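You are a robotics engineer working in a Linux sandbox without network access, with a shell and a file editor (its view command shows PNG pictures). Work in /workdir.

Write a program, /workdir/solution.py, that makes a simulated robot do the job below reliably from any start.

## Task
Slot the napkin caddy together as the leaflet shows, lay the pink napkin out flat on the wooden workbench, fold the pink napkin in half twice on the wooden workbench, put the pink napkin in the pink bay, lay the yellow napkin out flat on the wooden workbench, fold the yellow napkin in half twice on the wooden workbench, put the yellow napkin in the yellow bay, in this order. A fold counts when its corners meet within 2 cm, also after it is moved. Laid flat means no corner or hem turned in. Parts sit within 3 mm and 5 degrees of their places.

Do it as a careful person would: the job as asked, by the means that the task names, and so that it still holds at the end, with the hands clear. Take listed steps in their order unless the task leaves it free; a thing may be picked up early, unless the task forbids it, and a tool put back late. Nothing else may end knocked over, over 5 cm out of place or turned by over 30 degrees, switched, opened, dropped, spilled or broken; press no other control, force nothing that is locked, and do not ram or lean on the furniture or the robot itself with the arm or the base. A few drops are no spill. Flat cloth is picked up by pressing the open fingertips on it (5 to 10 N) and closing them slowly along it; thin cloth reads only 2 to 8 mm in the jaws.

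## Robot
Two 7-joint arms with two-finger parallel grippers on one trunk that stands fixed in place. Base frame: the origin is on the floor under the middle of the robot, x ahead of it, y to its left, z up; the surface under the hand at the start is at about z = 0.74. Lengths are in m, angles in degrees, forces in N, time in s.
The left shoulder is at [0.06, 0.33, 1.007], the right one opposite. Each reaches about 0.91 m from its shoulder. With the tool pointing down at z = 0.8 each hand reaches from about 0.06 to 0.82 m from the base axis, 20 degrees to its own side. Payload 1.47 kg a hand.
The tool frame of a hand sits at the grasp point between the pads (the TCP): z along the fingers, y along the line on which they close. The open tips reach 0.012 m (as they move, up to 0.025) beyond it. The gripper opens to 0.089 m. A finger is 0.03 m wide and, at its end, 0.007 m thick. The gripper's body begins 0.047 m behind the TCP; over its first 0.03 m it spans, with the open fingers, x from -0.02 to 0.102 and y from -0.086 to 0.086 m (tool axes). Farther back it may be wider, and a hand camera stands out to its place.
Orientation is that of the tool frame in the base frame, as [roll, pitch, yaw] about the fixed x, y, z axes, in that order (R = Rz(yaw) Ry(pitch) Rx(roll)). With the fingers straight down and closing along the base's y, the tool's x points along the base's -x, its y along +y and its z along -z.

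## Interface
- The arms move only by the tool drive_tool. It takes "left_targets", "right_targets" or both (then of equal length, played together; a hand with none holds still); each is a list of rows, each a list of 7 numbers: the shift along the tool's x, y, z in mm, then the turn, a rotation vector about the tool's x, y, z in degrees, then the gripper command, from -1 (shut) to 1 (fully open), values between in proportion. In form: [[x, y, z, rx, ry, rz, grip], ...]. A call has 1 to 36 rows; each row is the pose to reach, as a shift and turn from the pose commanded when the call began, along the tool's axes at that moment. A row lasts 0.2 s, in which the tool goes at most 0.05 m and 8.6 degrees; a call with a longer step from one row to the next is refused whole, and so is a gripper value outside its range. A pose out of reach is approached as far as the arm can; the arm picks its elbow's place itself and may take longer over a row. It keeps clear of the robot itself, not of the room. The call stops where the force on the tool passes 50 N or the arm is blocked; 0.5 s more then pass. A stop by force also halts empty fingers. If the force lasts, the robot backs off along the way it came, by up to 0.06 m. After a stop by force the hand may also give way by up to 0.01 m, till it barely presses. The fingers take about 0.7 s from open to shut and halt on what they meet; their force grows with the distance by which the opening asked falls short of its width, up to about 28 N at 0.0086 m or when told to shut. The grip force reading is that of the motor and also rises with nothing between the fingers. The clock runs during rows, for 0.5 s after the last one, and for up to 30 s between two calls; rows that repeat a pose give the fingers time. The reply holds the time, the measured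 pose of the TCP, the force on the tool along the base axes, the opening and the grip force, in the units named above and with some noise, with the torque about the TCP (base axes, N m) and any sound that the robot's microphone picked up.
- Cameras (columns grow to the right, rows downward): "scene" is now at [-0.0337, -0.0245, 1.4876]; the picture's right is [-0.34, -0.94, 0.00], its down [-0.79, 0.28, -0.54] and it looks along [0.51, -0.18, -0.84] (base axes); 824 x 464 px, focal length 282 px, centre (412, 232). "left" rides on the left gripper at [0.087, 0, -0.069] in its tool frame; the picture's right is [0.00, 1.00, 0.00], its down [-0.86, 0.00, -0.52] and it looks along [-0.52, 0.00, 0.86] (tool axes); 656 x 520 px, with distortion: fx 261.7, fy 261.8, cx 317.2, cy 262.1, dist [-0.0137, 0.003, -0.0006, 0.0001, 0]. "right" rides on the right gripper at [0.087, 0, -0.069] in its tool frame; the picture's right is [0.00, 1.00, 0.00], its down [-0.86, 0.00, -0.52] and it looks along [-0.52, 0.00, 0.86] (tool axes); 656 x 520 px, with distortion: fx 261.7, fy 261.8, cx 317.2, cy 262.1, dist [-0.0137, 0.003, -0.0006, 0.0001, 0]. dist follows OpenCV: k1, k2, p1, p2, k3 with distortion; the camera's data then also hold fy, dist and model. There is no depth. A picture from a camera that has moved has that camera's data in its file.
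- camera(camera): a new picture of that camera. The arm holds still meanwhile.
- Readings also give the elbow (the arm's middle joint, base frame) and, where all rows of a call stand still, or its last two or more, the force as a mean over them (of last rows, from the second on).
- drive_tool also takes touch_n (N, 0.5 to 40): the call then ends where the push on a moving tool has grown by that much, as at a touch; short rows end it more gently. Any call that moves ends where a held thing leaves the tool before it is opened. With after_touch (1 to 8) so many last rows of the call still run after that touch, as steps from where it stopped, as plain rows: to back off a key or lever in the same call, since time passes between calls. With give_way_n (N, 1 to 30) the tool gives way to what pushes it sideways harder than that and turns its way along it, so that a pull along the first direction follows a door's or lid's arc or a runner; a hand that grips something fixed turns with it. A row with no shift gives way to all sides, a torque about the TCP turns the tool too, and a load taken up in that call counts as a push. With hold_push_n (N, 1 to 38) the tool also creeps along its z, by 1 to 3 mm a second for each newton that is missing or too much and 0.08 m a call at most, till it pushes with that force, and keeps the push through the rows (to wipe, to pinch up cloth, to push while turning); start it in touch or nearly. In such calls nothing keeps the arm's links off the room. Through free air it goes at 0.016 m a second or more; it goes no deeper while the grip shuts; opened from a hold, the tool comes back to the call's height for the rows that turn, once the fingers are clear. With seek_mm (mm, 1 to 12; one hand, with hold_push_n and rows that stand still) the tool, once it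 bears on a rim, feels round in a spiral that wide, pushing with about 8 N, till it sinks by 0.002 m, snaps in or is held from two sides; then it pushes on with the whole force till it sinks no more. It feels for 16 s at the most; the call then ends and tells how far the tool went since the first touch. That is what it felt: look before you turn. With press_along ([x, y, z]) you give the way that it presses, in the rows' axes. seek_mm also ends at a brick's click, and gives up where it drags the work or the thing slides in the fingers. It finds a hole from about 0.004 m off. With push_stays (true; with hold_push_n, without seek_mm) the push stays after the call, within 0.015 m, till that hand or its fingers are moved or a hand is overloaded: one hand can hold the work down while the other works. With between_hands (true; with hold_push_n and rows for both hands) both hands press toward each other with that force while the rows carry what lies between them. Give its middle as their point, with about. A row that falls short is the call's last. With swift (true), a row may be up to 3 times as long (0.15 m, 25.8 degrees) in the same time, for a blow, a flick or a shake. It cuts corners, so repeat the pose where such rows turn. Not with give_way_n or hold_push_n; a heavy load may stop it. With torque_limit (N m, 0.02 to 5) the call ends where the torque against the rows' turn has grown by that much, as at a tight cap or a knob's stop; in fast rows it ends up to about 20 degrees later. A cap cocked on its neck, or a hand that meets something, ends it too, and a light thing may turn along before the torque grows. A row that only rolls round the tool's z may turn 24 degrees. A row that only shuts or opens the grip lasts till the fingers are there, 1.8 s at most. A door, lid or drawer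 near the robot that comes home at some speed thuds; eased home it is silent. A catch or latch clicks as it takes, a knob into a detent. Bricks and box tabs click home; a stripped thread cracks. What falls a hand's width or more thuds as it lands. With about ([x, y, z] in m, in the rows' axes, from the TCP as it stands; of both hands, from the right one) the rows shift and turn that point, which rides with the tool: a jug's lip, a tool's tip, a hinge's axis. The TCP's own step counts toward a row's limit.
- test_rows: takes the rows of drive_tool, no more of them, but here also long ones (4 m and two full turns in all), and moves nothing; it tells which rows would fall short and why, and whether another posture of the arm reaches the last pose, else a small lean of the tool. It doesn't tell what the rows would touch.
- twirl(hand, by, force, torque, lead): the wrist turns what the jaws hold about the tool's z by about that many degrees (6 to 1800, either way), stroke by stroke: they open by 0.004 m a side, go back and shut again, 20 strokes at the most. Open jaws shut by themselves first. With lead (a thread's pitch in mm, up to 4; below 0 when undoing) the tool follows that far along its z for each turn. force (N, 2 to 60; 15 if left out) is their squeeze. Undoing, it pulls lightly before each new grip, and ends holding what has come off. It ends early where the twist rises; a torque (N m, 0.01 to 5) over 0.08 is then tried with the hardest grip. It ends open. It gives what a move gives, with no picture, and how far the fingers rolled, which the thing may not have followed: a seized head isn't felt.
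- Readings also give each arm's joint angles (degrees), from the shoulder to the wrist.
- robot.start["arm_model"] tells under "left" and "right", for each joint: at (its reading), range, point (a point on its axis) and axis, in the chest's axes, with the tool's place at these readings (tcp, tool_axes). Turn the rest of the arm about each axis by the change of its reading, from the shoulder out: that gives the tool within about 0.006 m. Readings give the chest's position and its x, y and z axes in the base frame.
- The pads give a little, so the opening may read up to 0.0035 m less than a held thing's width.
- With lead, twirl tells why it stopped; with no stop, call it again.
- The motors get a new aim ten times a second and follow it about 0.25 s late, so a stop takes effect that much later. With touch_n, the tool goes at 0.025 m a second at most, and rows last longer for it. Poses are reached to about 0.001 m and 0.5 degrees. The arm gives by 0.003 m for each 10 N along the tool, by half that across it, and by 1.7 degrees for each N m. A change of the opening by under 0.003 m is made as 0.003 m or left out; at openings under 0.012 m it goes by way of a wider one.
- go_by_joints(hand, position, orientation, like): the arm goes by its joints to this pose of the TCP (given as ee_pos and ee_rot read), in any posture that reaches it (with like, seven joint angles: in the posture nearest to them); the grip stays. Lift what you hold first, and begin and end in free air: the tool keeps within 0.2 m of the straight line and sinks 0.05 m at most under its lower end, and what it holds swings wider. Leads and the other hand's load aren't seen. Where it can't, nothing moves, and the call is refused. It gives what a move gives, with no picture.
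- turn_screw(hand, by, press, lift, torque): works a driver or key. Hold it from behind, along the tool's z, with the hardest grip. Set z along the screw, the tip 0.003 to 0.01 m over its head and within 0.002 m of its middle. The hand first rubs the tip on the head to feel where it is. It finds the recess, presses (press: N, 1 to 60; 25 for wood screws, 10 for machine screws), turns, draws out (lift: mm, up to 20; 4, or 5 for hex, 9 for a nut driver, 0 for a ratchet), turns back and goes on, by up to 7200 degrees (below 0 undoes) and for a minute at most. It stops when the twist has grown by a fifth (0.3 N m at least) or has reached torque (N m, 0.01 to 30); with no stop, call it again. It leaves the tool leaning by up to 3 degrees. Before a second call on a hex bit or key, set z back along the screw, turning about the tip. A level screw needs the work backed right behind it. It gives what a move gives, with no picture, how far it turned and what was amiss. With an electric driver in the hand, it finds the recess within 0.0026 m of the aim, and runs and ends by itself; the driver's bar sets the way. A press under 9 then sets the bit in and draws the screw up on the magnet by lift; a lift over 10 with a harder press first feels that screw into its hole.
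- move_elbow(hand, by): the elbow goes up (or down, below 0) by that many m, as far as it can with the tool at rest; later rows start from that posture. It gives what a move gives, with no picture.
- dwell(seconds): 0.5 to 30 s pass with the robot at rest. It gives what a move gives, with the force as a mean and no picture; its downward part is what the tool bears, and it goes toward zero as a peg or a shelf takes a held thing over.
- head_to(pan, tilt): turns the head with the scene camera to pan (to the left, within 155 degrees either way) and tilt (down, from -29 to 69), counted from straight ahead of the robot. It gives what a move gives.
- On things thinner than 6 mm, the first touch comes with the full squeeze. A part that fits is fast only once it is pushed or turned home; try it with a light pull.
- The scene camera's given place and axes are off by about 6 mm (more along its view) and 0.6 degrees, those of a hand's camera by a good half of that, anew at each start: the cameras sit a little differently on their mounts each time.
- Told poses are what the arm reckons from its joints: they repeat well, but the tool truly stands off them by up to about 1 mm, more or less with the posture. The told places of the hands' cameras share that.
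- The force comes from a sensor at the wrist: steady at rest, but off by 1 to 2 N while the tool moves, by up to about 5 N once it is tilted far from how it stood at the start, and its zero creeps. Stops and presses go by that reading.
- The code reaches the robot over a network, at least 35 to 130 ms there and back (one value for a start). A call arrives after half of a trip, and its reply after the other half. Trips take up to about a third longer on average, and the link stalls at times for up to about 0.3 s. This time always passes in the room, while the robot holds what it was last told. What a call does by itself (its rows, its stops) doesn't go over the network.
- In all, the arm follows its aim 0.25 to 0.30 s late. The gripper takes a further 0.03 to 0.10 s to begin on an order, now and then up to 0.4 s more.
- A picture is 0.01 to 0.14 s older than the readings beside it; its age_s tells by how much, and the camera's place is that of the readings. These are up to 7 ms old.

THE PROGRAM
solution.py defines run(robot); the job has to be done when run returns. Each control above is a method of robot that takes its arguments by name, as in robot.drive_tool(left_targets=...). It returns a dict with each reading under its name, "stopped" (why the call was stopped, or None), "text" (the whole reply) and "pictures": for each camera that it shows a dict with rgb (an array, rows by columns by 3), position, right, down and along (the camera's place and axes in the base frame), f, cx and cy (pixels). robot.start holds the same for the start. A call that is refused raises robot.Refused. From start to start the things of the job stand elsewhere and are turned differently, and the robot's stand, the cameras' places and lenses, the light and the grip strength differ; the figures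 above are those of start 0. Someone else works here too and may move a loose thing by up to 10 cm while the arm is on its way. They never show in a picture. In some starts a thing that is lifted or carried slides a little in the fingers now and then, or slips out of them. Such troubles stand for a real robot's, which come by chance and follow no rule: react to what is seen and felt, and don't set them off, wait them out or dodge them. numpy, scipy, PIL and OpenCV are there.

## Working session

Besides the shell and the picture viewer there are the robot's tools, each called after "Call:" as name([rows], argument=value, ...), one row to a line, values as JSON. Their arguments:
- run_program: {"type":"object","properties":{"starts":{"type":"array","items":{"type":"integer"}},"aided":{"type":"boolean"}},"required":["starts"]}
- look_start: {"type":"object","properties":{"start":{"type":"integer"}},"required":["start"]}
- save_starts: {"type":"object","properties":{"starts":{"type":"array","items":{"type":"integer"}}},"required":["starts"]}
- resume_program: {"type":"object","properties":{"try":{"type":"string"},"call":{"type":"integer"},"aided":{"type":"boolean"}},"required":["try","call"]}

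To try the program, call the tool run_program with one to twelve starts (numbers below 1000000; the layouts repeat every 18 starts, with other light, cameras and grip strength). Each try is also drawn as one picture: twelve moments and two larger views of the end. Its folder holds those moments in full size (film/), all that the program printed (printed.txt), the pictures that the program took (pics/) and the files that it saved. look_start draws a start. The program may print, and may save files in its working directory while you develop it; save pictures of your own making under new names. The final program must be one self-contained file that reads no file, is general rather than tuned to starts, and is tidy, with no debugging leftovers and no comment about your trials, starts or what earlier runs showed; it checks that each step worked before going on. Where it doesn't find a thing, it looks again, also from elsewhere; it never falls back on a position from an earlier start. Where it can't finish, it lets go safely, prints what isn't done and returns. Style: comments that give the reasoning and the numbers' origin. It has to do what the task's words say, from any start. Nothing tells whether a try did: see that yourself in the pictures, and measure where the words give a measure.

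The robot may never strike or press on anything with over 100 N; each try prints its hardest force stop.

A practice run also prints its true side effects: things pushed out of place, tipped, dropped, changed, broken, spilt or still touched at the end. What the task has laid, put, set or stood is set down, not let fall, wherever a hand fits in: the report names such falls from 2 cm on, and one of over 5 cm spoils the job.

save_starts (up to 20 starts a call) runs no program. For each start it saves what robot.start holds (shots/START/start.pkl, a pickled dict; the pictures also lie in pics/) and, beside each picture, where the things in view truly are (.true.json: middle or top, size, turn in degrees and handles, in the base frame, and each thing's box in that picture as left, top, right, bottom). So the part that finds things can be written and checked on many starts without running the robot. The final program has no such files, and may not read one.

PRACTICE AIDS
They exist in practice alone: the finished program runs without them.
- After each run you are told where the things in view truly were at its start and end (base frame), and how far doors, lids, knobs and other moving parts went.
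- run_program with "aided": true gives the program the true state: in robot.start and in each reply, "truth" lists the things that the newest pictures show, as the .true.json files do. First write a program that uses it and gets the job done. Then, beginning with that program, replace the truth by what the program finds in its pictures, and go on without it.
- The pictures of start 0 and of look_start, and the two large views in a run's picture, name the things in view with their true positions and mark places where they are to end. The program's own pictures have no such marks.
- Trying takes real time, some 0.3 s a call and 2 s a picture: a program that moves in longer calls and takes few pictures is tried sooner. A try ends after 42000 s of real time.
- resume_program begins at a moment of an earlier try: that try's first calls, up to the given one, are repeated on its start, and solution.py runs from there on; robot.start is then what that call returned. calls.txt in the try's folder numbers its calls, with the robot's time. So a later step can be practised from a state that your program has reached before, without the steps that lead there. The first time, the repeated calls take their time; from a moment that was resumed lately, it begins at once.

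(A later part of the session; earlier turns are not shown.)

```bash
cd /workdir && cat dev/p6_outline.py && cat dev/p7_flatten.py
```

```text
NAPKIN = 0.2555             # side of a napkin, measured on one lying flat
DOT_PITCH = 0.00884         # its dots form a square lattice that runs along the diagonals


def fit_line(points):
    """Middle, direction (first to last point) and scatter of a run of points."""
    middle = points.mean(0)
    _, spread, axes = np.linalg.svd(points - middle, full_matrices=False)
    along = axes[0] * np.sign(axes[0] @ (points[-1] - points[0]) or 1.0)
    return middle, along, spread[1] / np.sqrt(len(points))


def crossing(point_a, along_a, point_b, along_b):
    return point_a + along_a * np.linalg.lstsq(np.column_stack([along_a, -along_b]), point_b - point_a, rcond=None)[0][0]


class Outline:
    """A napkin's silhouette on a top view: points 1 mm apart, anticlockwise from above."""

    def __init__(self, top, mask):
        self.top, self.mask = top, mask
        contour = max(cv2.findContours(mask.astype(np.uint8), cv2.RETR_EXTERNAL, cv2.CHAIN_APPROX_NONE)[0], key=len)
        points = top.place(ndimage.gaussian_filter1d(contour[:, 0, ::-1].astype(float), 1.2, axis=0, mode="wrap"))
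        following = np.roll(points, -1, 0)
        area = np.sum(points[:, 0] * following[:, 1] - points[:, 1] * following[:, 0]) / 2
        points = points if area > 0 else points[::-1]
        loop = np.vstack([points, points[:1]])
        run = np.concatenate([[0], np.cumsum(np.linalg.norm(np.diff(loop, axis=0), axis=1))])
        self.points = np.column_stack([np.interp(np.arange(0, run[-1], 0.001), run, c) for c in loop.T])
        self.area = mask.sum() * top.cell ** 2
        self.middle = top.grid[mask].mean(0)
        red, green = hues(top.rgb, 0.6)
        self.dots = -np.abs(red - green)
        self.whole = not (ndimage.binary_dilation(mask, iterations=3) & ~top.seen).any()

    def run(self, start, stop):
        return self.points[np.arange(start, stop, 1 if stop > start else -1) % len(self.points)]

    def hem(self, index, reach=14):
        """The point of the outline at an index, and the outward normal there."""
        middle, along, _ = fit_line(self.run(index - reach, index + reach + 1))
        return middle, np.array([along[1], -along[0]])

    def rectangle(self):
        """The rectangle that the outline follows, with each side on the median of its stretch of
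        outline. Returns its corners, anticlockwise, and how far each is from the cloth."""
        corners = cv2.boxPoints(cv2.minAreaRect(self.points.astype(np.float32) * 1000)).astype(float) / 1000
        corners = corners[np.argsort([heading(c - self.middle) for c in corners])]
        sides = []
        for a, b in zip(corners, np.roll(corners, -1, 0)):
            along, length = unit(b - a), np.linalg.norm(b - a)
            offset = self.points - a
            run, depth = offset @ along, offset @ [-along[1], along[0]]
            near = (np.abs(run / length - 0.5) < 0.38) & (depth < 0.03)
            if near.sum() < 20:
                sides.append((a, along))
                continue
            line = cv2.fitLine(self.points[near].astype(np.float32) * 1000, cv2.DIST_L1, 0, 0.01, 0.001).ravel()
            sides.append((line[2:] / 1000, line[:2]))
        corners = np.array([crossing(*sides[k - 1], *sides[k]) for k in range(4)])
        return corners, cKDTree(self.points).query(corners)[0]

    def lattice(self, place, radius=0.011):
        """Direction (mod 90 degrees) and clearness of the dot lattice round a place."""
        offset = self.top.grid - place
        near = self.mask & (np.abs(offset).max(2) < 2.5 * radius)
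        near &= ndimage.binary_erosion(self.mask, iterations=2)
        if near.sum() < 100:
            return 0.0, 0.0
        offset = offset[near]
        weight = np.exp(-(offset ** 2).sum(1) / (2 * radius ** 2))
        dots = self.dots[near] - np.average(self.dots[near], weights=weight)
        angles = np.arange(0, 180, 3.0)
        along = offset @ direction(angles)
        # A raised patch looks coarser and a sloping one finer, so three pitches are tried.
        waves = np.max([np.abs((weight * dots) @ np.exp(2j * np.pi * along / (DOT_PITCH * k))) for k in (0.88, 1.0, 1.12)], 0)
        both = np.sqrt(waves[:30] * waves[30:]) / np.sqrt(weight.sum() * (weight * dots ** 2).sum())
        return angles[both.argmax()], both.max()

    def corners(self):
        """Every sharp bend of the outline, with how much it looks like a corner of the cloth itself."""
        back, ahead = np.roll(self.points, 25, 0) - self.points, np.roll(self.points, -25, 0) - self.points
        opening = np.degrees(np.arctan2(ahead[:, 0] * back[:, 1] - ahead[:, 1] * back[:, 0], (back * ahead).sum(1))) % 360
        smooth = ndimage.gaussian_filter1d(opening, 3, mode="wrap")
        found = []
        for index in np.flatnonzero((smooth == ndimage.minimum_filter1d(smooth, 41, mode="wrap")) & (smooth < 135)):
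            first, second = fit_line(self.run(index - 10, index - 42)), fit_line(self.run(index + 10, index + 42))
            out = -unit(first[1] + second[1])
            near = self.run(index - 12, index + 13)
            index += int((near @ out).argmax()) - 12
            tip = self.points[index % len(self.points)]
            angle = np.degrees(np.arccos(np.clip(first[1] @ second[1], -1, 1)))
            rows, clear = self.lattice(tip - 0.024 * out)
            skew = [abs(wrap(heading(leg[1]) - rows - 45, 90)) for leg in (first, second)]
            found.append(dict(index=index % len(self.points), tip=tip, out=out, angle=angle, skew=skew, clear=clear,
                              blunt=(crossing(*first[:2], *second[:2]) - tip) @ out, rough=max(first[2], second[2])))
        return found


def napkin_outline(view, colour, centre, half, z, allowed=None, cell=0.001, least=0.005):
    """The largest patch of a napkin's colour, with its white dots filled in; None if there is none."""
    top = TopView(view, centre, half, z, cell)
    mask = colour_masks(top.rgb, top.wood)[colour] & top.seen
    if allowed is not None:
        mask &= allowed(top.grid)
    mask = mask.astype(np.uint8)
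    mask = cv2.morphologyEx(mask, cv2.MORPH_CLOSE, cv2.getStructuringElement(cv2.MORPH_ELLIPSE, (7, 7)))
    mask = cv2.morphologyEx(mask, cv2.MORPH_OPEN, np.ones((3, 3), np.uint8))
    labels, count = ndimage.label(mask)
    if count == 0:
        return None
    sizes = np.bincount(labels.ravel())[1:]
    if sizes.max() < least / top.cell ** 2:
        return None
    return Outline(top, ndimage.binary_fill_holes(labels == sizes.argmax() + 1))


class Rectangle:
    """A flat or folded napkin: its middle, its size along its axes, and their yaw nearest to a guess."""

    def __init__(self, outline, yaw):
        corners, self.gaps = outline.rectangle()
        sides = np.roll(corners, -1, 0) - corners
        turns = np.array([wrap(heading(side) - yaw, 90) for side in sides])
        self.yaw = yaw + np.average(turns, weights=np.linalg.norm(sides, axis=1))
        self.ahead, self.left = direction(self.yaw), direction(self.yaw + 90)
        self.middle = corners.mean(0)
        axes = np.column_stack([self.ahead, self.left])
        self.size = 2 * np.abs((corners - self.middle) @ axes).mean(0)
        beyond = (np.abs((outline.points - self.middle) @ axes) - self.size / 2).max(1)
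        self.bulge, self.dent = beyond.max(), -beyond.min()
        log('RECT', self.middle, round(self.yaw, 1), (self.size * 1000).round(1), (self.gaps * 1000).round(1), round(self.bulge * 1000, 1), round(self.dent * 1000, 1))

    def fits(self, size, under, over, rough):
        """True if no side is more than under or over a size, and the outline strays by no more than rough."""
        off = self.size - size
        return off.min() > -under and off.max() < over and max(self.gaps.max(), self.bulge, self.dent) < rough


def bench_edge(top, outward):
    """The edge of the bench's top that faces along a base axis, as a point and its outward normal, or None.
    Red less blue is over twice as high on the wood as on the floor, also where the wood is overexposed."""
    masks = colour_masks(top.rgb, top.wood)
    warmth = ndimage.gaussian_filter(top.rgb[..., 0].astype(float) - top.rgb[..., 2], 1)
    labels, count = ndimage.label(top.seen & (warmth > 0.58 * np.median(warmth[masks["wood"] & top.seen])))
    if count == 0:
        return None
    bench = labels == np.bincount(labels.ravel())[1:].argmax() + 1
    depth = np.where(bench, top.grid @ outward, -np.inf)
    last = bench & (depth == depth.max(np.abs(outward).argmax(), keepdims=True))
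    hidden = ndimage.binary_opening(masks["pink"] | masks["yellow"]) | ~top.seen
    points = top.grid[last & ~ndimage.binary_dilation(hidden, iterations=4, border_value=1)]
    inliers = points
    for tolerance in (0.01, 0.004, 0.002):
        if len(inliers) < 50:
            return None
        line = cv2.fitLine(inliers.astype(np.float32) * 1000, cv2.DIST_L1, 0, 0.01, 0.001).ravel().astype(float)
        point, normal = line[2:] / 1000, np.array([line[1], -line[0]])
        inliers = points[np.abs((points - point) @ normal) < tolerance]
    normal *= np.sign(normal @ outward)
    return (point + top.cell / 2 * normal, normal) if normal @ outward > 0.95 and len(inliers) > len(points) / 2 else None


CLOTH_Z = BENCH + 0.002
PRESSED_Z = BENCH + TIP_REACH + 0.001       # the TCP while the fingertips stand on the cloth
PINCH_GAP = 0.03            # narrower jaws slip off the hem instead of buckling it
LIP = 0.0127                # a pinch leaves the hem creased this far in
HOLDS = 0.0007              # empty jaws read under 0.3 mm, one layer of cloth 1.7 mm


class Spoilt(Failed):
    """A step went wrong in a way that laying the napkin out anew can mend."""


def tip_reach(gap):
    """How far the fingertips stand out beyond the TCP, measured by touching the bench."""
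    return np.interp(gap, (0, 0.02, 0.04, 0.06, FULL_GAP), (0.0247, 0.0257, 0.0242, 0.0214, 0.0122))


def tip_pose(xy, z, yaw, pitch=0.0, roll=0.0, gap=0.0):
    """The pose that brings the point between the fingertips, not the TCP, to a place."""
    q = pose(xy, z, yaw, pitch, roll, gap)
    q[:3] -= TIP_REACH * tool_axes(q)[:, 2]
    return q


def lean_toward(way, yaw, degrees):
    """The roll that points the fingers a little along a level way that runs with the closing line."""
    return degrees * np.sign(direction(yaw - 90) @ way)


def off_caddy(worker, places):
    local = np.abs((places - worker.caddy.xy) @ worker.caddy.axes[:2, :2])
    return (local[..., 0] > 0.19) | (local[..., 1] > 0.1)


def workable(worker, hand, q):
    """In reach, and low down the gripper's body, which spans 0.102 to the camera's side, is off the caddy."""
    body = q[:2] + box(-0.04, 0, 0.075, 0.06) @ turn_z(q[3])[:2, :2].T
    return reachable(hand, q) and (q[2] > 0.87 or off_caddy(worker, body).all())


class Space:
    """A stretch of bare bench: the x of the bench's near edge and of the stretch's far end,
    the y of its middle and of the bench's left edge."""

    def __init__(self, near, end, y, left):
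        self.near, self.end, self.y, self.left = near, end, y, left
        # A hem that is let go ends 0.035 beyond the jaws, and the iron needs 0.015 more.
        self.release = min(near + NAPKIN - 0.015, end - 0.05)
        self.middle = np.array([self.release + 0.035 - NAPKIN / 2, y])

    def on_bench(self, place, margin):
        return place[0] > self.near + margin and place[1] < self.left - margin


def abreast(middle, z, width, yaws, turn=0.0):
    """Both hands side by side, the left one on the left; turned as a pair by an angle."""
    return {h: pose(middle + side * width / 2 * direction(90 + turn), z, yaws[h] + turn, 0, 0, 0) for h, side in zip(HANDS, (1, -1))}


CAMERAS_OUTWARD = {"left": 270.0, "right": -270.0}


def survey(worker):
    """Finds the bench's edges and the deepest stretch in front of the trays that both hands can work on."""
    for shift in (0, 0.1, -0.1):
        find_caddy(worker)
        xy = np.array([0.4, worker.caddy.xy[1] + 0.36])
        top = TopView(worker.look("left", xy + [0, shift], 0.5, 180), xy + [0, shift], np.array([0.3, 0.48]), BENCH, 0.002)
        near, left = bench_edge(top, np.array([-1, 0])), bench_edge(top, np.array([0, 1]))
        log('EDGES', near, left)
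        if near is None or left is None:
            continue
        near, left = near[0][0], left[0][1]
        xs, ys = top.grid[..., 0], top.grid[..., 1]
        floors = ndimage.binary_opening(colour_masks(top.rgb, top.wood)["grey"] & top.seen, iterations=3)
        floors &= (xs > near + 0.02) & (ys < left - 0.02)
        blocked = ndimage.binary_dilation(floors, iterations=6) | ~off_caddy(worker, top.grid)    # with the 12 mm rims
        options = []
        for y in np.arange(xy[1] - 0.1, left - NAPKIN / 2 - 0.02, 0.01):
            space = Space(near, xs[blocked & (np.abs(ys - y) < NAPKIN / 2 + 0.015)].min(initial=near + 0.3), y, left)
            stages = [abreast(np.array([x, y]), z, 0.22, CAMERAS_OUTWARD)
                      for x, z in ((near - 0.03, 0.93), (near + 0.02, PRESSED_Z), (near + NAPKIN, PRESSED_Z))]
            if space.end > near + NAPKIN and all(workable(worker, h, stage[h]) for stage in stages for h in HANDS):
                options.append((space.end - 0.05 * abs(y - xy[1]), len(options), space))
        if options:
            log('SPACE', vars(max(options)[2]))
            return max(options)[2]
    raise Failed("no room was found on the bench to spread a napkin")


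def napkin_in(worker, view, colour, space, centre, half, cell=0.001):
    def allowed(places):        # the bays have the napkins' colours, and so has the leaflet, which stands 0.56 back
        return off_caddy(worker, places) & (places[..., 0] < space.near + 0.55)
    return napkin_outline(view, colour, centre, half, CLOTH_Z, allowed, cell)


def napkin_places(worker, colour, space):
    """Where a napkin may be: where it was left, else as the head sees it, else as the hands see it from high up."""
    if colour in worker.last_seen:
        yield worker.last_seen[colour]
    worker.park(*HANDS)
    lookouts = (("left", (0.4, space.left - 0.2)), ("left", (0.65, space.left - 0.2)), ("right", (0.45, -0.25)))
    for view in itertools.chain([worker.view("scene")], (worker.look(h, xy, 0.5, wound(h, xy, 180)) for h, xy in lookouts)):
        outline = napkin_in(worker, view, colour, space, BENCH_MIDDLE, BENCH_HALF + [0.05, 0.1], 0.003)
        if outline is not None:
            yield outline.middle


def see_napkin(worker, colour, space, height=0.4):
    """A napkin's whole outline, from straight above."""
    for xy in napkin_places(worker, colour, space):
        for extra in (0, 0.04, 0.1):
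            hand = "left" if xy[1] > -0.25 else "right"
            outline = napkin_in(worker, worker.look(hand, xy, height + extra, wound(hand, xy, 180)), colour, space, xy, 0.3)
            if outline is None:
                break
            xy = worker.last_seen[colour] = outline.middle
            if outline.whole:
                state(colour, 'seen area %.3f' % (outline.area / NAPKIN ** 2))
                return outline
    raise Failed("the " + colour + " napkin was not found on the bench")


def slide(worker, hand, start, to, by=0.0):
    """Presses on the cloth and takes it along, also turning: it slips on the bench long before it does under the tips."""
    worker.park(other(hand))
    worker.travel({hand: pose(start, 0.81, *start[3:])})
    worker.go(hand, pose(z=BENCH + 0.005 + tip_reach(start[6])), step=0.02)
    worker.go(hand, pose(), pose(), pose(), pose(to, yaw=start[3] + by), hold_push_n=4, step=0.03, turn=6)
    worker.go(hand, pose(z=0.86))


def drag(worker, outline, way, by):
    """Slides a crumpled napkin by a shift, with the shut fingertips on its farthest part along a way."""
    inner = outline.top.grid[ndimage.binary_erosion(outline.mask, iterations=14)]
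    for place in inner[np.argsort(-inner @ way)][::200]:
        for hand in sorted(HANDS, key=lambda h: np.linalg.norm(SHOULDER[h] - place)):
            start = pose(place, PRESSED_Z, wound(hand, place, 180, 180), 0, 0, 0)
            if workable(worker, hand, start) and workable(worker, hand, pose(place + by, *start[2:])):
                log('DRAG', hand, place, by)
                slide(worker, hand, start, place + by)
                return outline.middle + by
    raise Failed("no hand reaches a napkin")


def clear_space(worker, colour, space):
    """Slides the napkin whose turn is still to come farther back, if it lies where the other will be spread."""
    for _ in range(4):
        outline = see_napkin(worker, colour, space)
        front = outline.points[:, 0].min()
        if front > space.release + 0.04:
            return
        worker.last_seen[colour] = drag(worker, outline, np.array([-1, 0]), np.array([space.release + 0.075 - front, 0]))


def pinch(worker, spots, gap=PINCH_GAP):
    """Each hand takes a loop of cloth at its {hand: (place on the edge, outward normal, yaw)}. The outer
    finger starts beside the cloth and sweeps in while the inner one stays, so that nothing is dragged.
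    The hand leans so that the outer tip is the lower one; level, it may skim over the hem."""
    worker.park(*(h for h in HANDS if h not in spots))
    empty = sorted(spots, key=lambda h: h in worker.parked)
    for wider, lean in ((0, 3), (0.002, 7), (0.015, 5)):
        wide = gap + wider
        starts = {}
        for h in empty:
            place, out, yaw = spots[h]
            starts[h] = tip_pose(place - (gap - 0.002 - wide / 2 + wider / 3) * out, 0.775, yaw, 0, lean_toward(-out, yaw, lean), wide)
        worker.travel(starts)
        worker.move({h: [pose(z=PRESSED_Z + 0.002)] for h in empty}, step=0.02)
        gaps = [wide, wide, *np.linspace(wide, 0.013, 3)[1:], 0, 0]
        worker.move({h: [pose(starts[h][:2] - (wide - g) / 2 * spots[h][1], gap=g) for g in gaps] for h in empty}, hold_push_n=6)
        worker.move({h: [pose(z=0.785, roll=0), pose()] for h in empty})
        log('PINCH', lean, [worker.opening(h) for h in spots])
        empty = [h for h in empty if worker.opening(h) < HOLDS]
        if not empty:
            return True
    return False


def holding(worker, hands):
    return all(worker.opening(h) > HOLDS for h in hands)


def let_go(worker, hands):
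    worker.still({h: [0.045] for h in hands})
    worker.move({h: [pose(z=max(worker.aim[h][2], 0.88))] for h in hands})


def corner_score(corner, leg=None):
    """1 for a right angle whose legs run as hems do, at 45 degrees to the dots; less for other bends."""
    sharp = np.clip((135 - corner["angle"]) / 35, 0, 1)
    hems = np.exp(-(np.array(corner["skew"]) / 16) ** 2)
    return sharp * (0.2 + 0.4 * (hems.mean() if leg is None else hems[leg]) + 0.4 * hems.prod() * (corner["angle"] > 65))


def lay_by_corner(worker, outline, space, chance):
    """Hangs the napkin by its likeliest corner, so that it falls open, and draws it out along the bench."""
    options = []
    for corner, hand, flip in itertools.product(outline.corners(), HANDS, (90, -90)):
        yaw = wound(hand, corner["tip"], heading(corner["out"]) + flip)
        turn = wrap(-90 - heading(corner["out"]))
        end = pose(space.middle + [0.01, -0.13], 0.785, yaw + turn, 0, 0, 0)
        begin = pose(end[:2] + [0, 0.4], 1.12, yaw + turn, 0, 0, 0)     # the diagonal is 0.36 long
        poses = pose(corner["tip"], PRESSED_Z, yaw, 0, 0, 0), begin, end
        if space.on_bench(corner["tip"], 0.008) and all(workable(worker, hand, q) for q in poses):
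            score = corner_score(corner) + 4 * np.linalg.norm(corner["tip"] - outline.middle) - abs(turn) / 500
            options.append((score + chance.normal(0, 0.1), len(options), hand, corner, yaw, begin, end))
    if not options:
        way = space.middle - outline.middle
        return drag(worker, outline, way, way + 0.03 * chance.normal(size=2).clip(-1, 1))
    _, _, hand, corner, yaw, begin, end = max(options)
    log('ONE', hand, corner['tip'], corner['angle'], corner['skew'], yaw, end[3] - yaw)
    if pinch(worker, {hand: (corner["tip"], corner["out"], yaw)}, 0.036):
        def on_way(share, z):
            return pose(begin[:2] + share * (end[:2] - begin[:2]), z)
        worker.go(hand, pose(outline.middle, 0.97), pose(z=1.12), begin, step=0.045)
        worker.go(hand, on_way(0.3, 1.06), on_way(0.55, 0.96), on_way(0.8, 0.85), end, step=0.04)
    let_go(worker, [hand])
    return space.middle


def spot_beside(outline, corner, way):
    """The first place along the edge from a corner where the inner finger would stand on the cloth."""
    for along in range(16, 70, 3):
        place, normal = outline.hem(corner["index"] + way * along, 11)
        finger = place - (PINCH_GAP + 0.001) * normal + np.linspace(-0.012, 0.012, 7)[:, None] * [-normal[1], normal[0]]
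        if outline.top.sample(outline.mask, finger).mean() > 0.7:
            break
    return place, normal


def hands_apart(poses):
    """True if neither the grippers with their cameras nor a gripper and the other arm come too close."""
    share = np.linspace(0, 1, 12)[:, None]
    body = {h: q[:2] - 0.087 * share * direction(q[3]) for h, q in poses.items()}
    arm = {h: SHOULDER[h] + share * (q[:2] - SHOULDER[h]) for h, q in poses.items()}
    return all(cKDTree(body[h]).query(body[other(h)])[0].min() > 0.1 and cKDTree(arm[h]).query(poses[other(h)][:2])[0] > 0.125
               for h in HANDS)


class Pair:
    """A way for both hands to take two places of the outline and to bring them abreast."""

    def __init__(self, ends, flips):
        self.turn, self.width = wrap(heading(ends[0][0] - ends[1][0]) - 90), np.linalg.norm(ends[0][0] - ends[1][0])
        self.spots = {h: (*end, wound(h, end[0], heading(end[1]) + flip)) for h, end, flip in zip(HANDS, ends, flips)}
        self.yaws = {h: spot[2] - self.turn - wrap(spot[2] - self.turn - 90, 180) for h, spot in self.spots.items()}
        self.turns_over = (ends[0][1] + ends[1][1]) @ direction(self.turn) < 0
        cameras_inward = (wrap(self.yaws["left"]) > 0) + (wrap(self.yaws["right"]) < 0)
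        self.cost = abs(self.turn) / 400 + 0.1 * cameras_inward

    def possible(self, worker, space):
        stages = [{h: pose(place, PRESSED_Z, yaw, 0, 0, 0) for h, (place, _, yaw) in self.spots.items()},
                  abreast(np.array([space.near - 0.03, space.y]), 0.93, self.width, self.yaws),
                  abreast(np.array([space.release, space.y]), 0.79, self.width, self.yaws)]
        return abs(self.turn) < 125 and all(hands_apart(s) and all(workable(worker, h, s[h]) for h in HANDS) for s in stages)


def best_pair(worker, outline, space, chance):
    """Two bends of the outline that are most like the ends of one hem: their score (2.6 at best) and the Pair.
    Pinches leave ridges. Only the last lay should turn the napkin over, which makes all of them
    hollows; these later point into the folds instead of holding the corners apart."""
    options = []
    for a, b in itertools.permutations(outline.corners(), 2):
        length = np.linalg.norm(a["tip"] - b["tip"])
        way_round = 0.001 * ((b["index"] - a["index"]) % len(outline.points))
        ends = spot_beside(outline, a, 1), spot_beside(outline, b, -1)
        if not 0.15 < length < 0.32 or way_round > 1.3 * length or not all(space.on_bench(p + 0.006 * n, 0.003) for p, n in ends):
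            continue
        score = corner_score(a, 1) + corner_score(b, 0) + 0.6 * np.exp(-((length - 0.245) / 0.02) ** 2) - (way_round / length - 1)
        for order, flips in itertools.product((ends, ends[::-1]), itertools.product((90, -90), repeat=2)):
            pair = Pair(order, flips)
            if pair.possible(worker, space):
                liking = pair.turns_over * (0.3 if score > 2.1 else -0.1)
                options.append((score + liking - pair.cost + chance.normal(0, 0.05), len(options), score, pair))
    return max(options)[2:] if options else (0, None)


def lay_by_pair(worker, outline, space, pair):
    """Hangs the napkin between both hands in front of the bench and draws it in over the edge, which
    sweeps the lower hem out. Lowered onto the bench instead, that hem would roll under."""
    def follow(stages, **options):
        worker.move({h: [stage[h] for stage in stages] for h in HANDS}, **options)

    log('TWO', 'FLIP' if pair.turns_over else 'STRAIGHT', pair.spots, pair.yaws, pair.turn)
    if pinch(worker, pair.spots):
        left, right = (worker.aim[h][:2] for h in HANDS)
        width, yaws, turn = np.linalg.norm(left - right) - 0.004, pair.yaws, pair.turn
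        over = np.array([space.near + 0.1, space.y])
        follow([abreast(((left + right) / 2 + outline.middle) / 2, 0.88, width, yaws, turn)]
               + [abreast(outline.middle + t * (over - outline.middle), 1.05, width, yaws, turn * (1 - t))
                  for t in np.linspace(0, 1, int(abs(turn) / 15) + 2)], step=0.045)
        # Taut at 2 N, then 5 mm of slack.
        follow([abreast(over, 1.05, max(width, 0.26), yaws)], step=0.004, touch_n=2)
        width = worker.at("left")[1] - worker.at("right")[1] - 0.005
        log('WIDTH', width, [worker.opening(h) for h in HANDS])
        front = space.near - 0.03 if holding(worker, HANDS) else space.near + 0.03
        path = ((front, 1.05), (front, 1.05), (front, 0.93), (space.near + 0.03, 0.86), (space.near + 0.12, 0.80), (space.release, 0.79))
        follow([abreast(np.array([x, space.y]), z, width, yaws) for x, z in path], step=0.03)
    let_go(worker, HANDS)
    return space.middle


def iron(worker, square, way, width):
    """Both hands stroke the far (way 1) or near (-1) hem outward: the inner fingertips hold the cloth,
    the outer ones push over what stands up. Returns False if they can't reach."""
    out = way * square.ahead
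    middle = square.middle + (square.size[0] / 2 - 0.042) * out
    starts = abreast(middle, 0.80, width, CAMERAS_OUTWARD, square.yaw)
    if not all(workable(worker, h, pose(q, PRESSED_Z, *q[3:])) for h, q in starts.items()):
        return False
    worker.travel({h: pose(q, *q[2:6], 0.013) for h, q in abreast(middle, 0.85, max(width, 0.2), CAMERAS_OUTWARD, square.yaw).items()})
    worker.move({h: [pose(q, *q[2:6]), pose(z=PRESSED_Z + 0.012), pose(z=PRESSED_Z + 0.002)] for h, q in starts.items()}, step=0.03)
    gaps = [0.013, 0.013, *np.linspace(0.013, 0.068, 7)[1:]]
    worker.move({h: [pose(q[:2] + (g - 0.013) / 2 * out, gap=g) for g in gaps] for h, q in starts.items()}, hold_push_n=3)
    worker.move({h: [pose(z=0.83), pose(q, 0.9, *q[3:6])] for h, q in abreast(middle, 0, 0.24, CAMERAS_OUTWARD, square.yaw).items()})
    log('IRON', way, width)
    return True


def lay_flat(worker, colour, space, chance):
    """Lays the napkin out again and again, each time by the best corners that show, till it is a full
    square. Returns its Rectangle; the far hem is then left with a low lip that points outward."""
    by_corner = turned_over = False
    for _ in range(14):
        outline = see_napkin(worker, colour, space)
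        square = Rectangle(outline, 0)
        if turned_over:
            for way, width in ((1, NAPKIN - 0.036), (1, 0.115), (-1, NAPKIN - 0.036)):
                if not (square.fits(NAPKIN, 0.03, 0.01, 0.03) and abs(square.yaw) < 15 and iron(worker, square, way, width)):
                    break
                outline = see_napkin(worker, colour, space)
                square = Rectangle(outline, 0)
                # A hem or corner that is turned in takes a whole lip's width, 12 mm, off the outline.
                if square.fits(NAPKIN, 0.008, 0.006, 0.008):
                    return square
        score, pair = best_pair(worker, outline, space, chance)
        log('PAIR', score)
        by_corner = pair is None or score < (0.3 if by_corner else 2.0 if outline.area < 0.42 * NAPKIN ** 2 else 0.9)
        turned_over = not by_corner and pair.turns_over
        worker.last_seen[colour] = lay_by_corner(worker, outline, space, chance) if by_corner else lay_by_pair(worker, outline, space, pair)
    raise Failed("the " + colour + " napkin could not be laid flat")
```

```bash
cd /workdir && cat dev/p8_fold.py && cat dev/dbg.py && cat dev/exp10.py dev/exp4.py dev/exp11.py dev/build.sh
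```

```text
HALF = NAPKIN / 2
# The way of a hem that is folded over: angle about the fold, share of the full radius, share of the hand's
# turn. It keeps inside the circle, since a taut flap would drag the lower half along.
ARC = ((10, 1, 0.05), (30, 0.97, 0.15), (55, 0.93, 0.3), (90, 0.85, 0.55), (120, 0.85, 0.8), (145, 0.9, 1), (160, 0.93, 1))
FACE_TILT = 70              # fingers this far from upright take an overhang by its faces
EDGE_GAP = 0.004            # between the lower fingertip and the bench's edge


def fold_path(axis, radius, out, yaw, rolls, short, drop):
    """Takes fingertips from one side of a fold's axis to the other, to end short of and above the mirror place."""
    path = [tip_pose(axis + radius * k * np.cos(np.radians(angle)) * out, CLOTH_Z + radius * k * np.sin(np.radians(angle)),
                     yaw, 0, rolls[0] + share * (rolls[1] - rolls[0])) for angle, k, share in ARC]
    return path + [tip_pose(axis - (radius - short) * out, CLOTH_Z + drop, yaw, 0, rolls[1])]


def first_fold(worker, colour, space, square):
    """Folds the far half toward the robot. The jaws close on the hem's lip from both sides without touching
    the bench, and carrying it over bends the lip back straight. Returns the strip's Rectangle."""
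    radius = HALF - LIP
    axes = abreast(square.middle, 0.80, NAPKIN - 0.04, CAMERAS_OUTWARD, square.yaw)
    worker.travel({h: pose(q[:2] + (radius + 0.004) * square.ahead, *q[2:6], PINCH_GAP) for h, q in axes.items()})
    worker.move({h: [pose(z=BENCH + 0.0035 + tip_reach(PINCH_GAP))] * 2 for h in HANDS}, step=0.02)
    worker.move({h: [pose(q[:2] + (radius + 0.001) * square.ahead, gap=0)] for h, q in axes.items()})
    log('LIP', [worker.opening(h) for h in HANDS])
    if holding(worker, HANDS):
        worker.move({h: fold_path(q[:2] + 0.001 * square.ahead, radius, square.ahead, q[3], (0, 0), 0.002, 0.01) for h, q in axes.items()}, step=0.02)
    let_go(worker, HANDS)
    strip = Rectangle(see_napkin(worker, colour, space, 0.3), square.yaw)
    if not strip.fits([HALF, NAPKIN], 0.012, 0.01, 0.012):
        raise Spoilt("the first fold of the " + colour + " napkin is uneven")
    return strip


def overhang(worker, colour, space, folded, turn, over):
    """Turns a folded napkin and slides it till it stands out over the bench's left edge. Returns the place
    just off that edge which is on the napkin's middle line, the edge's outward normal, and the Rectangle."""
    size = folded.size[::-1] if turn else folded.size
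    point, out = np.array([0, space.left]), np.array([0, 1.0])
    x = max(space.near + 0.11, 0.33)            # the arm folds no closer
    for attempt in range(5):
        by = heading(out) - 90 + turn - folded.yaw
        goal = crossing(point + (over - size[1] / 2) * out, direction(heading(out) - 90), np.array([x, 0]), np.array([0, 1]))
        if attempt and abs(by) < 2 and abs((goal - folded.middle) @ out) < 0.003:
            return folded.middle + (EDGE_GAP - (folded.middle - point) @ out) * out, out, folded
        # The tips stand along a strip; on a square they end up along the edge, well inside it.
        yaw = wound("left", goal, folded.yaw + by / 2 + 90 * (size[1] < 0.2 and not turn), 180) - by / 2
        slide(worker, "left", pose(folded.middle, 0, yaw, 0, 0, FULL_GAP), goal, by)
        worker.last_seen[colour], turn = goal, 0
        outline = see_napkin(worker, colour, space, 0.3)
        folded = Rectangle(outline, heading(out) - 90)
        if not folded.fits(size, 0.01, 0.01, 0.014):
            break
        point, out = bench_edge(outline.top, np.array([0, 1])) or (point, out)
        space.left = point[1]
        log('EDGE', point, out, 'over', (folded.middle - point) @ out + size[1] / 2)
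    raise Spoilt("the folded " + colour + " napkin could not be slid to the bench's edge")


def face_grip(worker, place, out):
    """The left hand takes all layers of an overhang: the lower finger comes in 30 mm low, rises till it
    bears the cloth, and stays there while the upper one shuts. Returns the yaw, or None if it holds nothing."""
    yaw = wound("left", place, heading(out) + 90)
    across = np.array([*(-np.cos(np.radians(FACE_TILT)) * out), np.sin(np.radians(FACE_TILT))])

    def lower_tip(back, below, gap):
        middle = np.array([*(place + back * out), BENCH + 0.001 - below]) + gap / 2 * across
        return tip_pose(middle, middle[2], yaw, 0, -FACE_TILT, gap)

    outside = lower_tip(0.05, 0.03, 0.06)
    worker.park("right")
    worker.travel({"left": pose(outside, 0.9, *outside[3:])})
    worker.go("left", outside, lower_tip(0.02, 0.03, 0.06), step=0.03)
    if not worker.go("left", lower_tip(0, 0.03, 0.06), lower_tip(0, 0, 0.06), step=0.005, touch_n=8):
        worker.go("left", *(lower_tip(0, 0, gap) for gap in (0.045, 0.03, 0.014, 0, 0)))
        log('FACE', worker.opening('left'))
        if holding(worker, ["left"]):
            return yaw
        worker.go("left", *(lower_tip(0, 0, gap) for gap in (0.014, 0.03)))
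    worker.shift("left", [*(0.05 * out), 0], step=0.02)
    worker.go("left", pose(z=0.9))
    return None


def take_overhang(worker, colour, space, folded, turn, over, aside):
    """Slides a folded napkin over the edge and grips it there, so far beside its middle toward the robot.
    Returns the gripped place, the edge's outward normal, the hand's yaw and the napkin's Rectangle."""
    for attempt in range(3):
        place, out, folded = overhang(worker, colour, space, folded, turn, over + 0.002 * attempt)
        place = place + 0.002 * attempt * out - aside * folded.ahead
        yaw = face_grip(worker, place, out)
        if yaw is not None:
            return place, out, yaw, folded
        folded, turn = Rectangle(see_napkin(worker, colour, space, 0.3), folded.yaw), 0
    raise Spoilt("the " + colour + " napkin could not be gripped at the bench's edge")


def second_fold(worker, colour, space, strip):
    """Folds the strip's left half onto its right half. A pinch from above would miss the lower layer,
    so the end is taken by its faces at the bench's edge. Returns the square's Rectangle."""
    place, out, yaw, strip = take_overhang(worker, colour, space, strip, 0, 0.022, 0)
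    end_roll = 40
    *arc, end = fold_path(strip.middle, (place - strip.middle) @ out, out, yaw, (-FACE_TILT, end_roll), 0.003, 0.014)
    worker.go("left", *arc, step=0.02, turn=6)
    worker.go("left", end, step=0.01)
    # The lower finger keeps its height while the jaws open, then slips out from under the hem.
    rise = np.sin(np.radians(end_roll)) / 2
    worker.go("left", *(pose(end[:2] - back * out, end[2] + gap * rise + up, gap=gap)
                        for gap, back, up in ((0.014, 0, 0), (0.03, 0, 0), (0.03, 0.02, 0.005), (0.03, 0.04, 0.085))), step=0.01)
    worker.last_seen[colour] = strip.middle - HALF / 2 * out
    square = Rectangle(see_napkin(worker, colour, space, 0.3), strip.yaw)
    if not square.fits(HALF, 0.012, 0.011, 0.012):
        raise Spoilt("the second fold of the " + colour + " napkin is uneven")
    return square


def hand_over(worker, depth):
    """Passes the napkin from the left hand to the right one, which alone reaches the bays. It hangs as a
    diamond with its corners on top; each hand comes in square to one of the two upper sides."""
    corner = np.array([0.42, max(0.05, worker.caddy.xy[1] + 0.25), 1.0])
    down_left, down_right = unit([0, 1, -1]), unit([0, -1, -1])

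    def hold(hand, left, right, gap):
        tips = corner + left * down_left + right * down_right
        return tip_pose(tips, tips[2], CAMERAS_OUTWARD[hand], -45, 0, gap)

    worker.go("left", hold("left", 0.02, depth, 0), step=0.03)
    for reach in (0.018, 0.028):
        if not holding(worker, ["left"]):
            return False
        worker.travel({"right": hold("right", -0.05, 0.058, 0.07)})
        worker.go("right", hold("right", reach, 0.058, 0.07), step=0.02)
        peek(worker, 'right')
        worker.still({"right": [0, 0]})
        log('OVER', [worker.opening(h) for h in HANDS])
        if holding(worker, ["right"]):
            worker.still({"left": [0.04]})
            worker.shift("left", -0.06 * down_right)
            worker.go("right", tip_pose(corner[:2] + [0, -0.11], 0.98, CAMERAS_OUTWARD["right"]), step=0.025)
            worker.park("left")
            return holding(worker, ["right"])
        worker.still({"right": [0.07]})
    return False


def bay_paths(caddy, colour):
    """Both ways of drawing a hanging napkin in over one side of a bay, as (wrist's strain, poses). The camera
    stays off the divider, and the fingers point back at the napkin, as they did when they took it."""
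    away = caddy.axes[:2, 0] * (1 if colour == "yellow" else -1)
    middle = caddy.xy + BAY_X * away
    for side, winding in itertools.product((90, -90), (0, -360)):
        yaw = heading(-away) + winding
        ahead = direction(yaw + side)
        path = [tip_pose(middle + along * ahead, z, yaw, 0, lean_toward(-ahead, yaw, tilt)) for along, z, tilt in (
            (-0.16, 0.98, 0), (-0.16, 0.9, 0), (-0.12, 0.86, 0), (-0.07, 0.82, 8), (-0.01, 0.79, 16), (0.038, 0.762, 16))]
        if all(reach_left("right", q) > 0.005 and room_left("right", q) > 0.005 for q in path):
            yield max(150, *(abs(q[3] - wrist_middle("right", q)) for q in path)) + (ahead[1] > 0), path


def put_in_bay(worker, colour, space, square):
    """Takes the folded napkin by all four layers close to its corners, so that they stay together, and lays it in its bay."""
    def best_path():
        return min(bay_paths(worker.caddy, colour), key=lambda option: option[0], default=(0, None))[1]

    over = 0.019
    place, out, yaw, square = take_overhang(worker, colour, space, square, -90, over, HALF / 2 - 0.02)
    worker.go("left", *(tip_pose(place - back * out, z, yaw, 0, roll) for back, z, roll in (
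        (0.01, 0.752, -50), (0.025, 0.752, 0), (0.05, 0.81, 0), (0.08, 0.88, 0))), step=0.022)
    if hand_over(worker, over - EDGE_GAP) and best_path():
        first = best_path()[0]
        worker.go("right", tip_pose((worker.caddy.xy + first[:2]) / 2, 0.99, first[3]), pose(), pose(), step=0.025)
        worker.caddy = base_in(worker.view("right"), worker.caddy) or worker.caddy
        path = best_path()
        log('BAY', worker.caddy.origin, worker.caddy.yaw, path and path[-1])
        if path and holding(worker, ["right"]):
            worker.go("right", *path, step=0.025)
            peek(worker, 'right')
            worker.go("right", pose(gap=0.014), pose(gap=0.028), pose(z=0.88), step=0.02)
            worker.last_seen.pop(colour)
            return
    set_down(worker, space)
    raise Spoilt("the " + colour + " napkin was lost on its way to the bay")


def set_down(worker, space):
    """Whatever cloth a hand still holds is laid on the bare bench."""
    for hand in HANDS:
        if worker.gap[hand] == 0 and holding(worker, [hand]):
            worker.park(other(hand))
            yaw = CAMERAS_OUTWARD[hand]
            worker.go(hand, pose(z=1.0), pose(space.middle - [0.04, 0], 1.0, yaw, 0, 0), pose(space.middle + [0.04, 0], 0.785), step=0.03)
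            let_go(worker, [hand])

# ---- development only ----
import pickle, time, json
np.set_printoptions(precision=4, suppress=True, linewidth=200)
_LOG = open('log.txt', 'a')
_T0 = time.time()
DBG = {'n': 0, 'truth': None, 'sim': 0, 'calls': 0, 'all': {}}
def log(*a):
    print('[%5.0f %6.1f c%d]' % (time.time() - _T0, DBG['sim'], DBG['calls']), *a, file=_LOG); _LOG.flush()
def TR(name):
    return (TRS(name) or [None])[0]
def TRS(name):
    return DBG['all'].get(name, [])
def _note(tr):
    DBG['truth'] = tr
    for n in {t['name'] for t in tr or []}: DBG['all'][n] = [t for t in tr if t['name'] == n]
class Spy:
    def __init__(s, r):
        s._r = r; s.start = r.start; s.Refused = r.Refused; _note(r.start.get('truth')); s.last = r.start
    def __getattr__(s, name):
        f = getattr(s._r, name)
        def g(**kw):
            out = f(**kw); DBG['calls'] += 1
            if 'truth' in out: _note(out['truth'])
            if 'time_s' in out: DBG['sim'] = out['time_s']; s.last = out
            if name == 'camera':
                DBG['n'] += 1
                p = dict(out['pictures'][kw['camera']]); rgb = p.pop('rgb')
                nm = 'v%03d' % DBG['n']
                cv2.imwrite(nm + '.png', rgb[:, :, ::-1])
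                pickle.dump({'cam': p, 'name': kw['camera'], 'truth': out.get('truth'), 'state': {k: v for k, v in s.last.items() if k not in ('pictures', 'truth', 'text')}}, open(nm + '.pkl', 'wb'))
                log('   pic', nm, kw['camera'])
            elif name in ('drive_tool', 'go_by_joints'):
                hs = [h for h in HANDS if h + '_targets' in kw or kw.get('hand') == h]
                log('  ', {k: v for k, v in kw.items() if 'targets' not in k} or '', *['%s%s%s F%s o%.4f j7=%.0f' % (h[0], out[h + '_ee_pos'], out[h + '_ee_rot'], out.get(h + '_mean force', out[h + '_contact_force']), out[h + '_opening'], out[h + '_joint angles'][6]) for h in hs], out['stopped'] or '', *[l for l in out['text'].split('\n') if ':' not in l or 'sound' in l or 'short' in l])
            return out
        return g
def state(colour, tag=''):
    T = TR(colour + ' napkin'); fresh = any(t['name'] == colour + ' napkin' for t in DBG['truth'] or [])
    if T:
        c = np.array(T['own_corners']); d = [int(1000 * np.linalg.norm(c[i] - c[j])) for i, j in ((0, 1), (1, 2), (2, 3), (3, 0), (0, 2), (1, 3))]
        log('STATE', tag, 'open', T['lies_open'], 'top', T['top_z'], 'd', d, c.tolist(), '' if fresh else 'STALE')
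def peek(worker, cam):
    worker.view(cam); state(DBG['colour'], 'peek')
def run(robot):
    robot=Spy(robot); w=Worker(robot); chance=np.random.default_rng(0)
    try:
        calibrate_cameras(w)
        for colour in COLOURS:
            DBG['colour']=colour; space=survey(w)
            if colour=='pink': clear_space(w,'yellow',space)
            for attempt in range(TRIES):
                try:
                    sq=lay_flat(w,colour,space,chance); state(colour,'FLAT')
                    st=first_fold(w,colour,space,sq); state(colour,'FOLD1')
                    sq=second_fold(w,colour,space,st); state(colour,'FOLD2')
                    put_in_bay(w,colour,space,sq); find_caddy(w); state(colour,'INBAY'); break
                except Spoilt as e: log('SPOILT',e); print('SPOILT',e)
    except Failed as e: print('FAILED',e); log('FAILED',e)
COLOURS=['pink']; TRIES=1
def run(robot):
    robot=Spy(robot); w=Worker(robot)
    try: calibrate_cameras(w); assemble(w)
    except Failed as e: print('FAILED',e)
    w.park(*HANDS); w.view('scene')
def pin(w,h,place,out,yaw,gap,outside,lean,force,steps,see=False,pre=2):
    start=tip_pose(place-(gap/2-outside)*out,0.775,yaw,0,lean_toward(-out,yaw,lean),gap)
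    w.travel({h:start}); w.go(h,pose(z=BENCH+0.003+tip_reach(gap)),step=0.02)
    gaps=[gap]*pre+[*np.linspace(gap,0.013,steps+1)[1:],0,0]; P=[pose(start[:2]-(gap-g)/2*out,gap=g) for g in gaps]
    if see:
        for part in (P[:pre],*[[p] for p in P[pre:-2]],P[-2:]):
            w.go(h,*part,hold_push_n=force,push_stays=True); peek(w,h)
    else: w.go(h,*P,hold_push_n=force)
    w.go(h,pose(z=0.785,roll=0),pose()); log('PINCH',gap,outside,lean,force,steps,w.opening(h)); peek(w,h); return holding(w,[h])
def run(robot):
    robot=Spy(robot); w=Worker(robot); DBG['colour']='pink'; w.caddy=Frame.level((0.523,-0.24),0.748,0); w.park('left')
    place,out,yaw=np.array([.3354,.0227]),np.array([-.9832,.1824]),-280.5
    for a in PLAN:
        if pin(w,'right',place,out,yaw,*a): break
PLAN=[(0.03,0.002,3,10,2),(0.03,0.002,0,10,2),(0.03,0.002,0,6,6),(0.03,0.002,3,6,6),(0.03,0.002,2,9,6)]
#!/bin/sh
# build.sh files... : concatenates dev parts into solution.py
cd /workdir/dev && cat "$@" > ../solution.py && python3 -m py_compile ../solution.py && rm -rf ../__pycache__
```

```bash
cd /workdir && cat dev/p4_shapes.py
```

```text
# Sizes of the caddy's parts and trays, measured on close pictures. Each thing's frame lies in the
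# middle of its underside, with x along its length; the base's x points from the pink bay to the yellow.
BASE_Z = BENCH + 0.008      # top of the base, on which the parts end up
TRAY_Z = BENCH + 0.006      # floors of the trays
BAY_X = 0.0835              # bay middles, dowels and holes lie this far from the middle
SIDE_Y = 0.087              # a side's middle plane, from the base's axis
DOWEL_HEIGHT = 0.022        # where a dowel's tip has its full width
END_X = 0.167               # the end grooves
BOARD_PITCH = 0.06          # spacing of the boards in their tray

# Weights of red, green and blue that make a thing brighter than what lies round it.
CONTRAST = {"pink": (1, -1, 0), "yellow": (0.5, 0.5, -1), "white": (0, 0.5, 0.5), "grey": (-1, 0, 1),
            "teal": (-1, 1, 0), "wood on grey": (1, 0, -1), "wood on pink": (-1, 2, -1)}


def box(x, y, half_x, half_y):
    return np.array([x, y]) + np.array([[-1, -1], [1, -1], [1, 1], [-1, 1]]) * [half_x, half_y]


def edge(corners, height, contrast, spacing=0.004, closed=True):
    """Rows of (point, tangent, contrast weights) along a line that has the thing on its left."""
    ends = np.roll(corners, -1, 0) if closed else corners[1:]
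    rows = []
    for a, b in zip(corners, ends):
        count = max(1, int(np.linalg.norm(b - a) / spacing))
        for t in (np.arange(count) + 1) / (count + 1):
            x, y = a + t * (b - a)
            rows.append([x, y, height(x) if callable(height) else height, *unit(b - a), 0, *CONTRAST[contrast]])
    return np.array(rows)


class Shape:
    """How a thing looks from above: coloured patches to search for, and edges to measure by."""

    def __init__(self, name, z, edges, patches=(), top=0.0, height=0.0, thickness=0.0):
        self.name, self.z, self.edges = name, z, np.vstack(edges)
        self.patches, self.top = patches, top
        self.height, self.thickness = height, thickness


def side_shape():
    """A side with its grooves toward +y: 362 x 12 x 32 mm, grooves 9 x 7 mm, holes of 6.8 mm."""
    inner = [[x + dx, y] for x in (END_X, 0, -END_X) for dx, y in ((0.0045, 0.006), (0.0045, -0.001), (-0.0045, -0.001), (-0.0045, 0.006))]
    outline = np.array([[-0.181, -0.006], [0.181, -0.006], [0.181, 0.006], *inner, [-0.181, 0.006]])
    holes = [[x, 0] + 0.00345 * direction(np.arange(360, 0, -22.5)).T for x in (-BAY_X, BAY_X)]
    grooves = [edge(np.array(inner[k:k + 4]), 0.032, "white", 0.0015, closed=False) for k in (0, 4, 8)]
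    patches = [(("white",), box(0, 0, 0.18, 0.005), 1.0), (("white",), box(0, 0.022, 0.17, 0.005), -0.3),
               (("white",), box(0, -0.022, 0.17, 0.005), -0.3),
               (("white",), box(0.195, 0, 0.01, 0.005), -0.2), (("white",), box(-0.195, 0, 0.01, 0.005), -0.2),
               (("pink", "yellow"), box(0, 0, 0.17, 0.02), -2.0)]
    return Shape("side", TRAY_Z, [edge(outline, 0.032, "white"), *grooves, *(edge(h, 0.032, "white") for h in holes)],
                 patches, top=0.032, height=0.032, thickness=0.012)


def board_shape(name, height, contrast, in_tray=False):
    """A board of 175 x 8 mm whose top is an elliptic arch that drops by 24 mm to the ends.
    In the tray its ends are lost against the rim, so the floor's edges stand in for them."""
    def arch(x):
        return height - 0.024 * (1 - np.sqrt(max(1 - (x / 0.0875) ** 2, 0)))

    def both(start, stop, *style):
        return [edge(np.array([start, stop]) * s, *style, closed=False) for s in (1, -1)]
    faces = both([-0.082, -0.004], [0.082, -0.004], arch, contrast, 0.003)
    if in_tray:
        ends = both([0.094, -0.022], [0.094, 0.022], 0, "grey", 0.003)
    else:
        ends = both([0.0875, -0.003], [0.0875, 0.003], height - 0.024, contrast, 0.0006)
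    patches = [(("teal",), box(0, 0, 0.08, 0.02), 1.0)]         # only the divider is ever searched for by itself
    return Shape(name, TRAY_Z, faces + ends, patches, 0.05, height, 0.008)


BASE = Shape("caddy", BASE_Z,
             [edge(box(-BAY_X, 0, 0.078, 0.081), 0, "pink"), edge(box(BAY_X, 0, 0.078, 0.081), 0, "yellow")],
             [(("pink",), box(-BAY_X, 0, 0.076, 0.079), 0.5), (("yellow",), box(BAY_X, 0, 0.076, 0.079), 0.5),
              (("pink", "yellow"), box(0, 0.095, 0.17, 0.01), -0.2), (("pink", "yellow"), box(0, -0.095, 0.17, 0.01), -0.2)])
SIDE = side_shape()
DIVIDER = board_shape("divider", 0.1, "teal", in_tray=True)
END_BOARD = board_shape("end board", 0.06, "wood on grey", in_tray=True)
# The tray's x runs from the first end board to the divider; the boards stand across it.
BOARD_TRAY = Shape("board tray", TRAY_Z,
                   [edge(box(0, 0, 0.084, 0.094), 0, "grey")],
                   [(("grey", "teal"), box(0, 0, 0.082, 0.094), 0.8), (("teal",), box(0.072, 0, 0.012, 0.085), 0.4),
                    (("grey",), box(-0.095, 0, 0.01, 0.1), -0.3), (("grey", "teal"), box(-0.02, 0.107, 0.07, 0.01), -0.3),
                    (("grey", "teal"), box(-0.02, -0.107, 0.07, 0.01), -0.3)])


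def search(view, shape, centre, half, cell=0.004):
    """Slides and turns a shape's patches over a top view. Returns the best level frame and its score."""
    top = TopView(view, centre, half, shape.z + shape.top, cell)
    masks = colour_masks(top.rgb, top.wood)
    layers = [(np.any([masks[c] for c in colours], 0) & top.seen).astype(np.float32) for colours, _, _ in shape.patches]
    size = int(0.22 / cell)

    def best_at(yaw):
        score = 0
        for layer, (_, corners, weight) in zip(layers, shape.patches):
            kernel = np.zeros((2 * size + 1, 2 * size + 1), np.uint8)
            cells = corners @ turn_z(yaw)[:2, :2].T / cell + size
            cv2.fillPoly(kernel, [np.round(cells[:, ::-1] * 16).astype(np.int32)], 1, shift=4)
            score = score + weight * cv2.filter2D(layer, -1, kernel.astype(np.float32) / kernel.sum(), borderType=cv2.BORDER_CONSTANT)
        where = np.unravel_index(score.argmax(), score.shape)
        return score[where], yaw, top.place(where)

    rough = max(map(best_at, np.arange(-180, 180, 6.0)), key=lambda found: found[0])
    score, yaw, xy = max(map(best_at, rough[1] + np.arange(-4, 4.5, 1.0)), key=lambda found: found[0])
    return Frame.level(xy, shape.z, yaw), score


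def edge_hits(view, shape, frame, reach):
    """Looks across each of a shape's edge points, within reach (m), for the sharpest fall in contrast.
    Returns the points that have one, the pixels where it is, and the edge's normals there."""
    points = frame.out(shape.edges[:, :3])
    pixels = view.project(points)
    along = view.project(points + 0.001 * shape.edges[:, 3:6] @ frame.axes.T) - pixels
    normals = along[:, ::-1] * [-1, 1] / (np.linalg.norm(along, axis=1, keepdims=True) + 1e-9)
    span = np.clip(reach * view.lens[0, 0] / np.linalg.norm(points - view.frame.origin, axis=1), 1.5, 29)
    steps = np.arange(-30, 30.1, 0.2)
    probe = (pixels[:, None] + steps[:, None] * normals[:, None]).astype(np.float32)
    profile = np.einsum("nsc,nc->ns", cv2.remap(view.smooth, probe[..., 0], probe[..., 1], cv2.INTER_CUBIC), shape.edges[:, 6:])
    steps, fall = steps[5:-5], profile[:, :-10] - profile[:, 10:]
    fall[np.abs(steps) > span[:, None]] = 0
    offset = steps[fall.argmax(1)]
    inside = (pixels > 3).all(1) & (pixels < [view.rgb.shape[1] - 4, min(view.rgb.shape[0] - 4, 460)]).all(1)
    good = inside & (fall.max(1) > 7) & (np.abs(offset) < span - 0.3)     # 7 grey levels: well above the grain
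    return shape.edges[good, :3], (pixels + offset[:, None] * normals)[good], normals[good]


def misses(view, frame, hits):
    points, pixels, normals = hits
    return ((view.project(frame.out(points)) - pixels) * normals).sum(1)


def fit(view, shape, frame, doubt=(20, 20, 0, 0, 0, 10), reaches=(0.008, 0.003, 0.0012)):
    """Settles a shape on its edges. doubt tells how far (mm, degrees) each of the frame's six freedoms
    may be off. Returns the frame and the edge points that lie within 0.8 px of the picture's."""
    doubt, change = np.array(doubt, float), np.zeros(6)
    for reach in reaches:
        hits = edge_hits(view, shape, frame.nudged(change * doubt), reach)

        def residual(change):
            return np.concatenate([misses(view, frame.nudged(change * doubt), hits), 0.5 * change])
        change = least_squares(residual, change, loss="cauchy", f_scale=max(0.4, 250 * reach), max_nfev=40).x
    frame = frame.nudged(change * doubt)
    return frame, hits[0][np.abs(misses(view, frame, hits)) < 0.8]


def calibrate(views, base):
    """Finds how each hand's camera really sits on its mount, from several pictures of the base.
    The mounts are off by about 4 mm and 0.4 degrees, each told pose by 0.4 mm and 0.05 degrees.
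    Returns the base, the mounts, and the most that any picture had to be shifted (mm)."""
    doubt = np.array([20, 20, 0.3, 0.03, 0.03, 10] + [4, 4, 5, 0.4, 0.4, 0.4] * 2 + [0.4, 0.4, 0.4, 0.05, 0.05, 0.05] * len(views))
    hits = []
    for view in views:
        own, _ = fit(view, BASE, base, (20, 20, 5, 1, 1, 10), (0.02, 0.008, 0.003))
        found = edge_hits(view, BASE, own, 0.0015)
        hits.append([part[np.abs(misses(view, own, found)) < 0.8] for part in found])

    def residual(change):
        values = (change * doubt).reshape(-1, 6)
        frame = base.nudged(values[0])
        for view, own in zip(views, values[3:]):
            view.frame = view.told.nudged(values[1 + HANDS.index(view.camera)]).nudged(own)
        # Edges are found to 0.2 px, but neighbouring points err alike: each counts as 0.5 px.
        return np.concatenate([misses(view, frame, h) / 0.5 for view, h in zip(views, hits)] + [change])

    values = (least_squares(residual, np.zeros(len(doubt)), max_nfev=15).x * doubt).reshape(-1, 6)
    strain = np.abs(values[3:, :3]).max() if min(len(h[0]) for h in hits) > 100 else np.inf
    return base.nudged(values[0]), dict(zip(HANDS, values[1:3])), strain
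```

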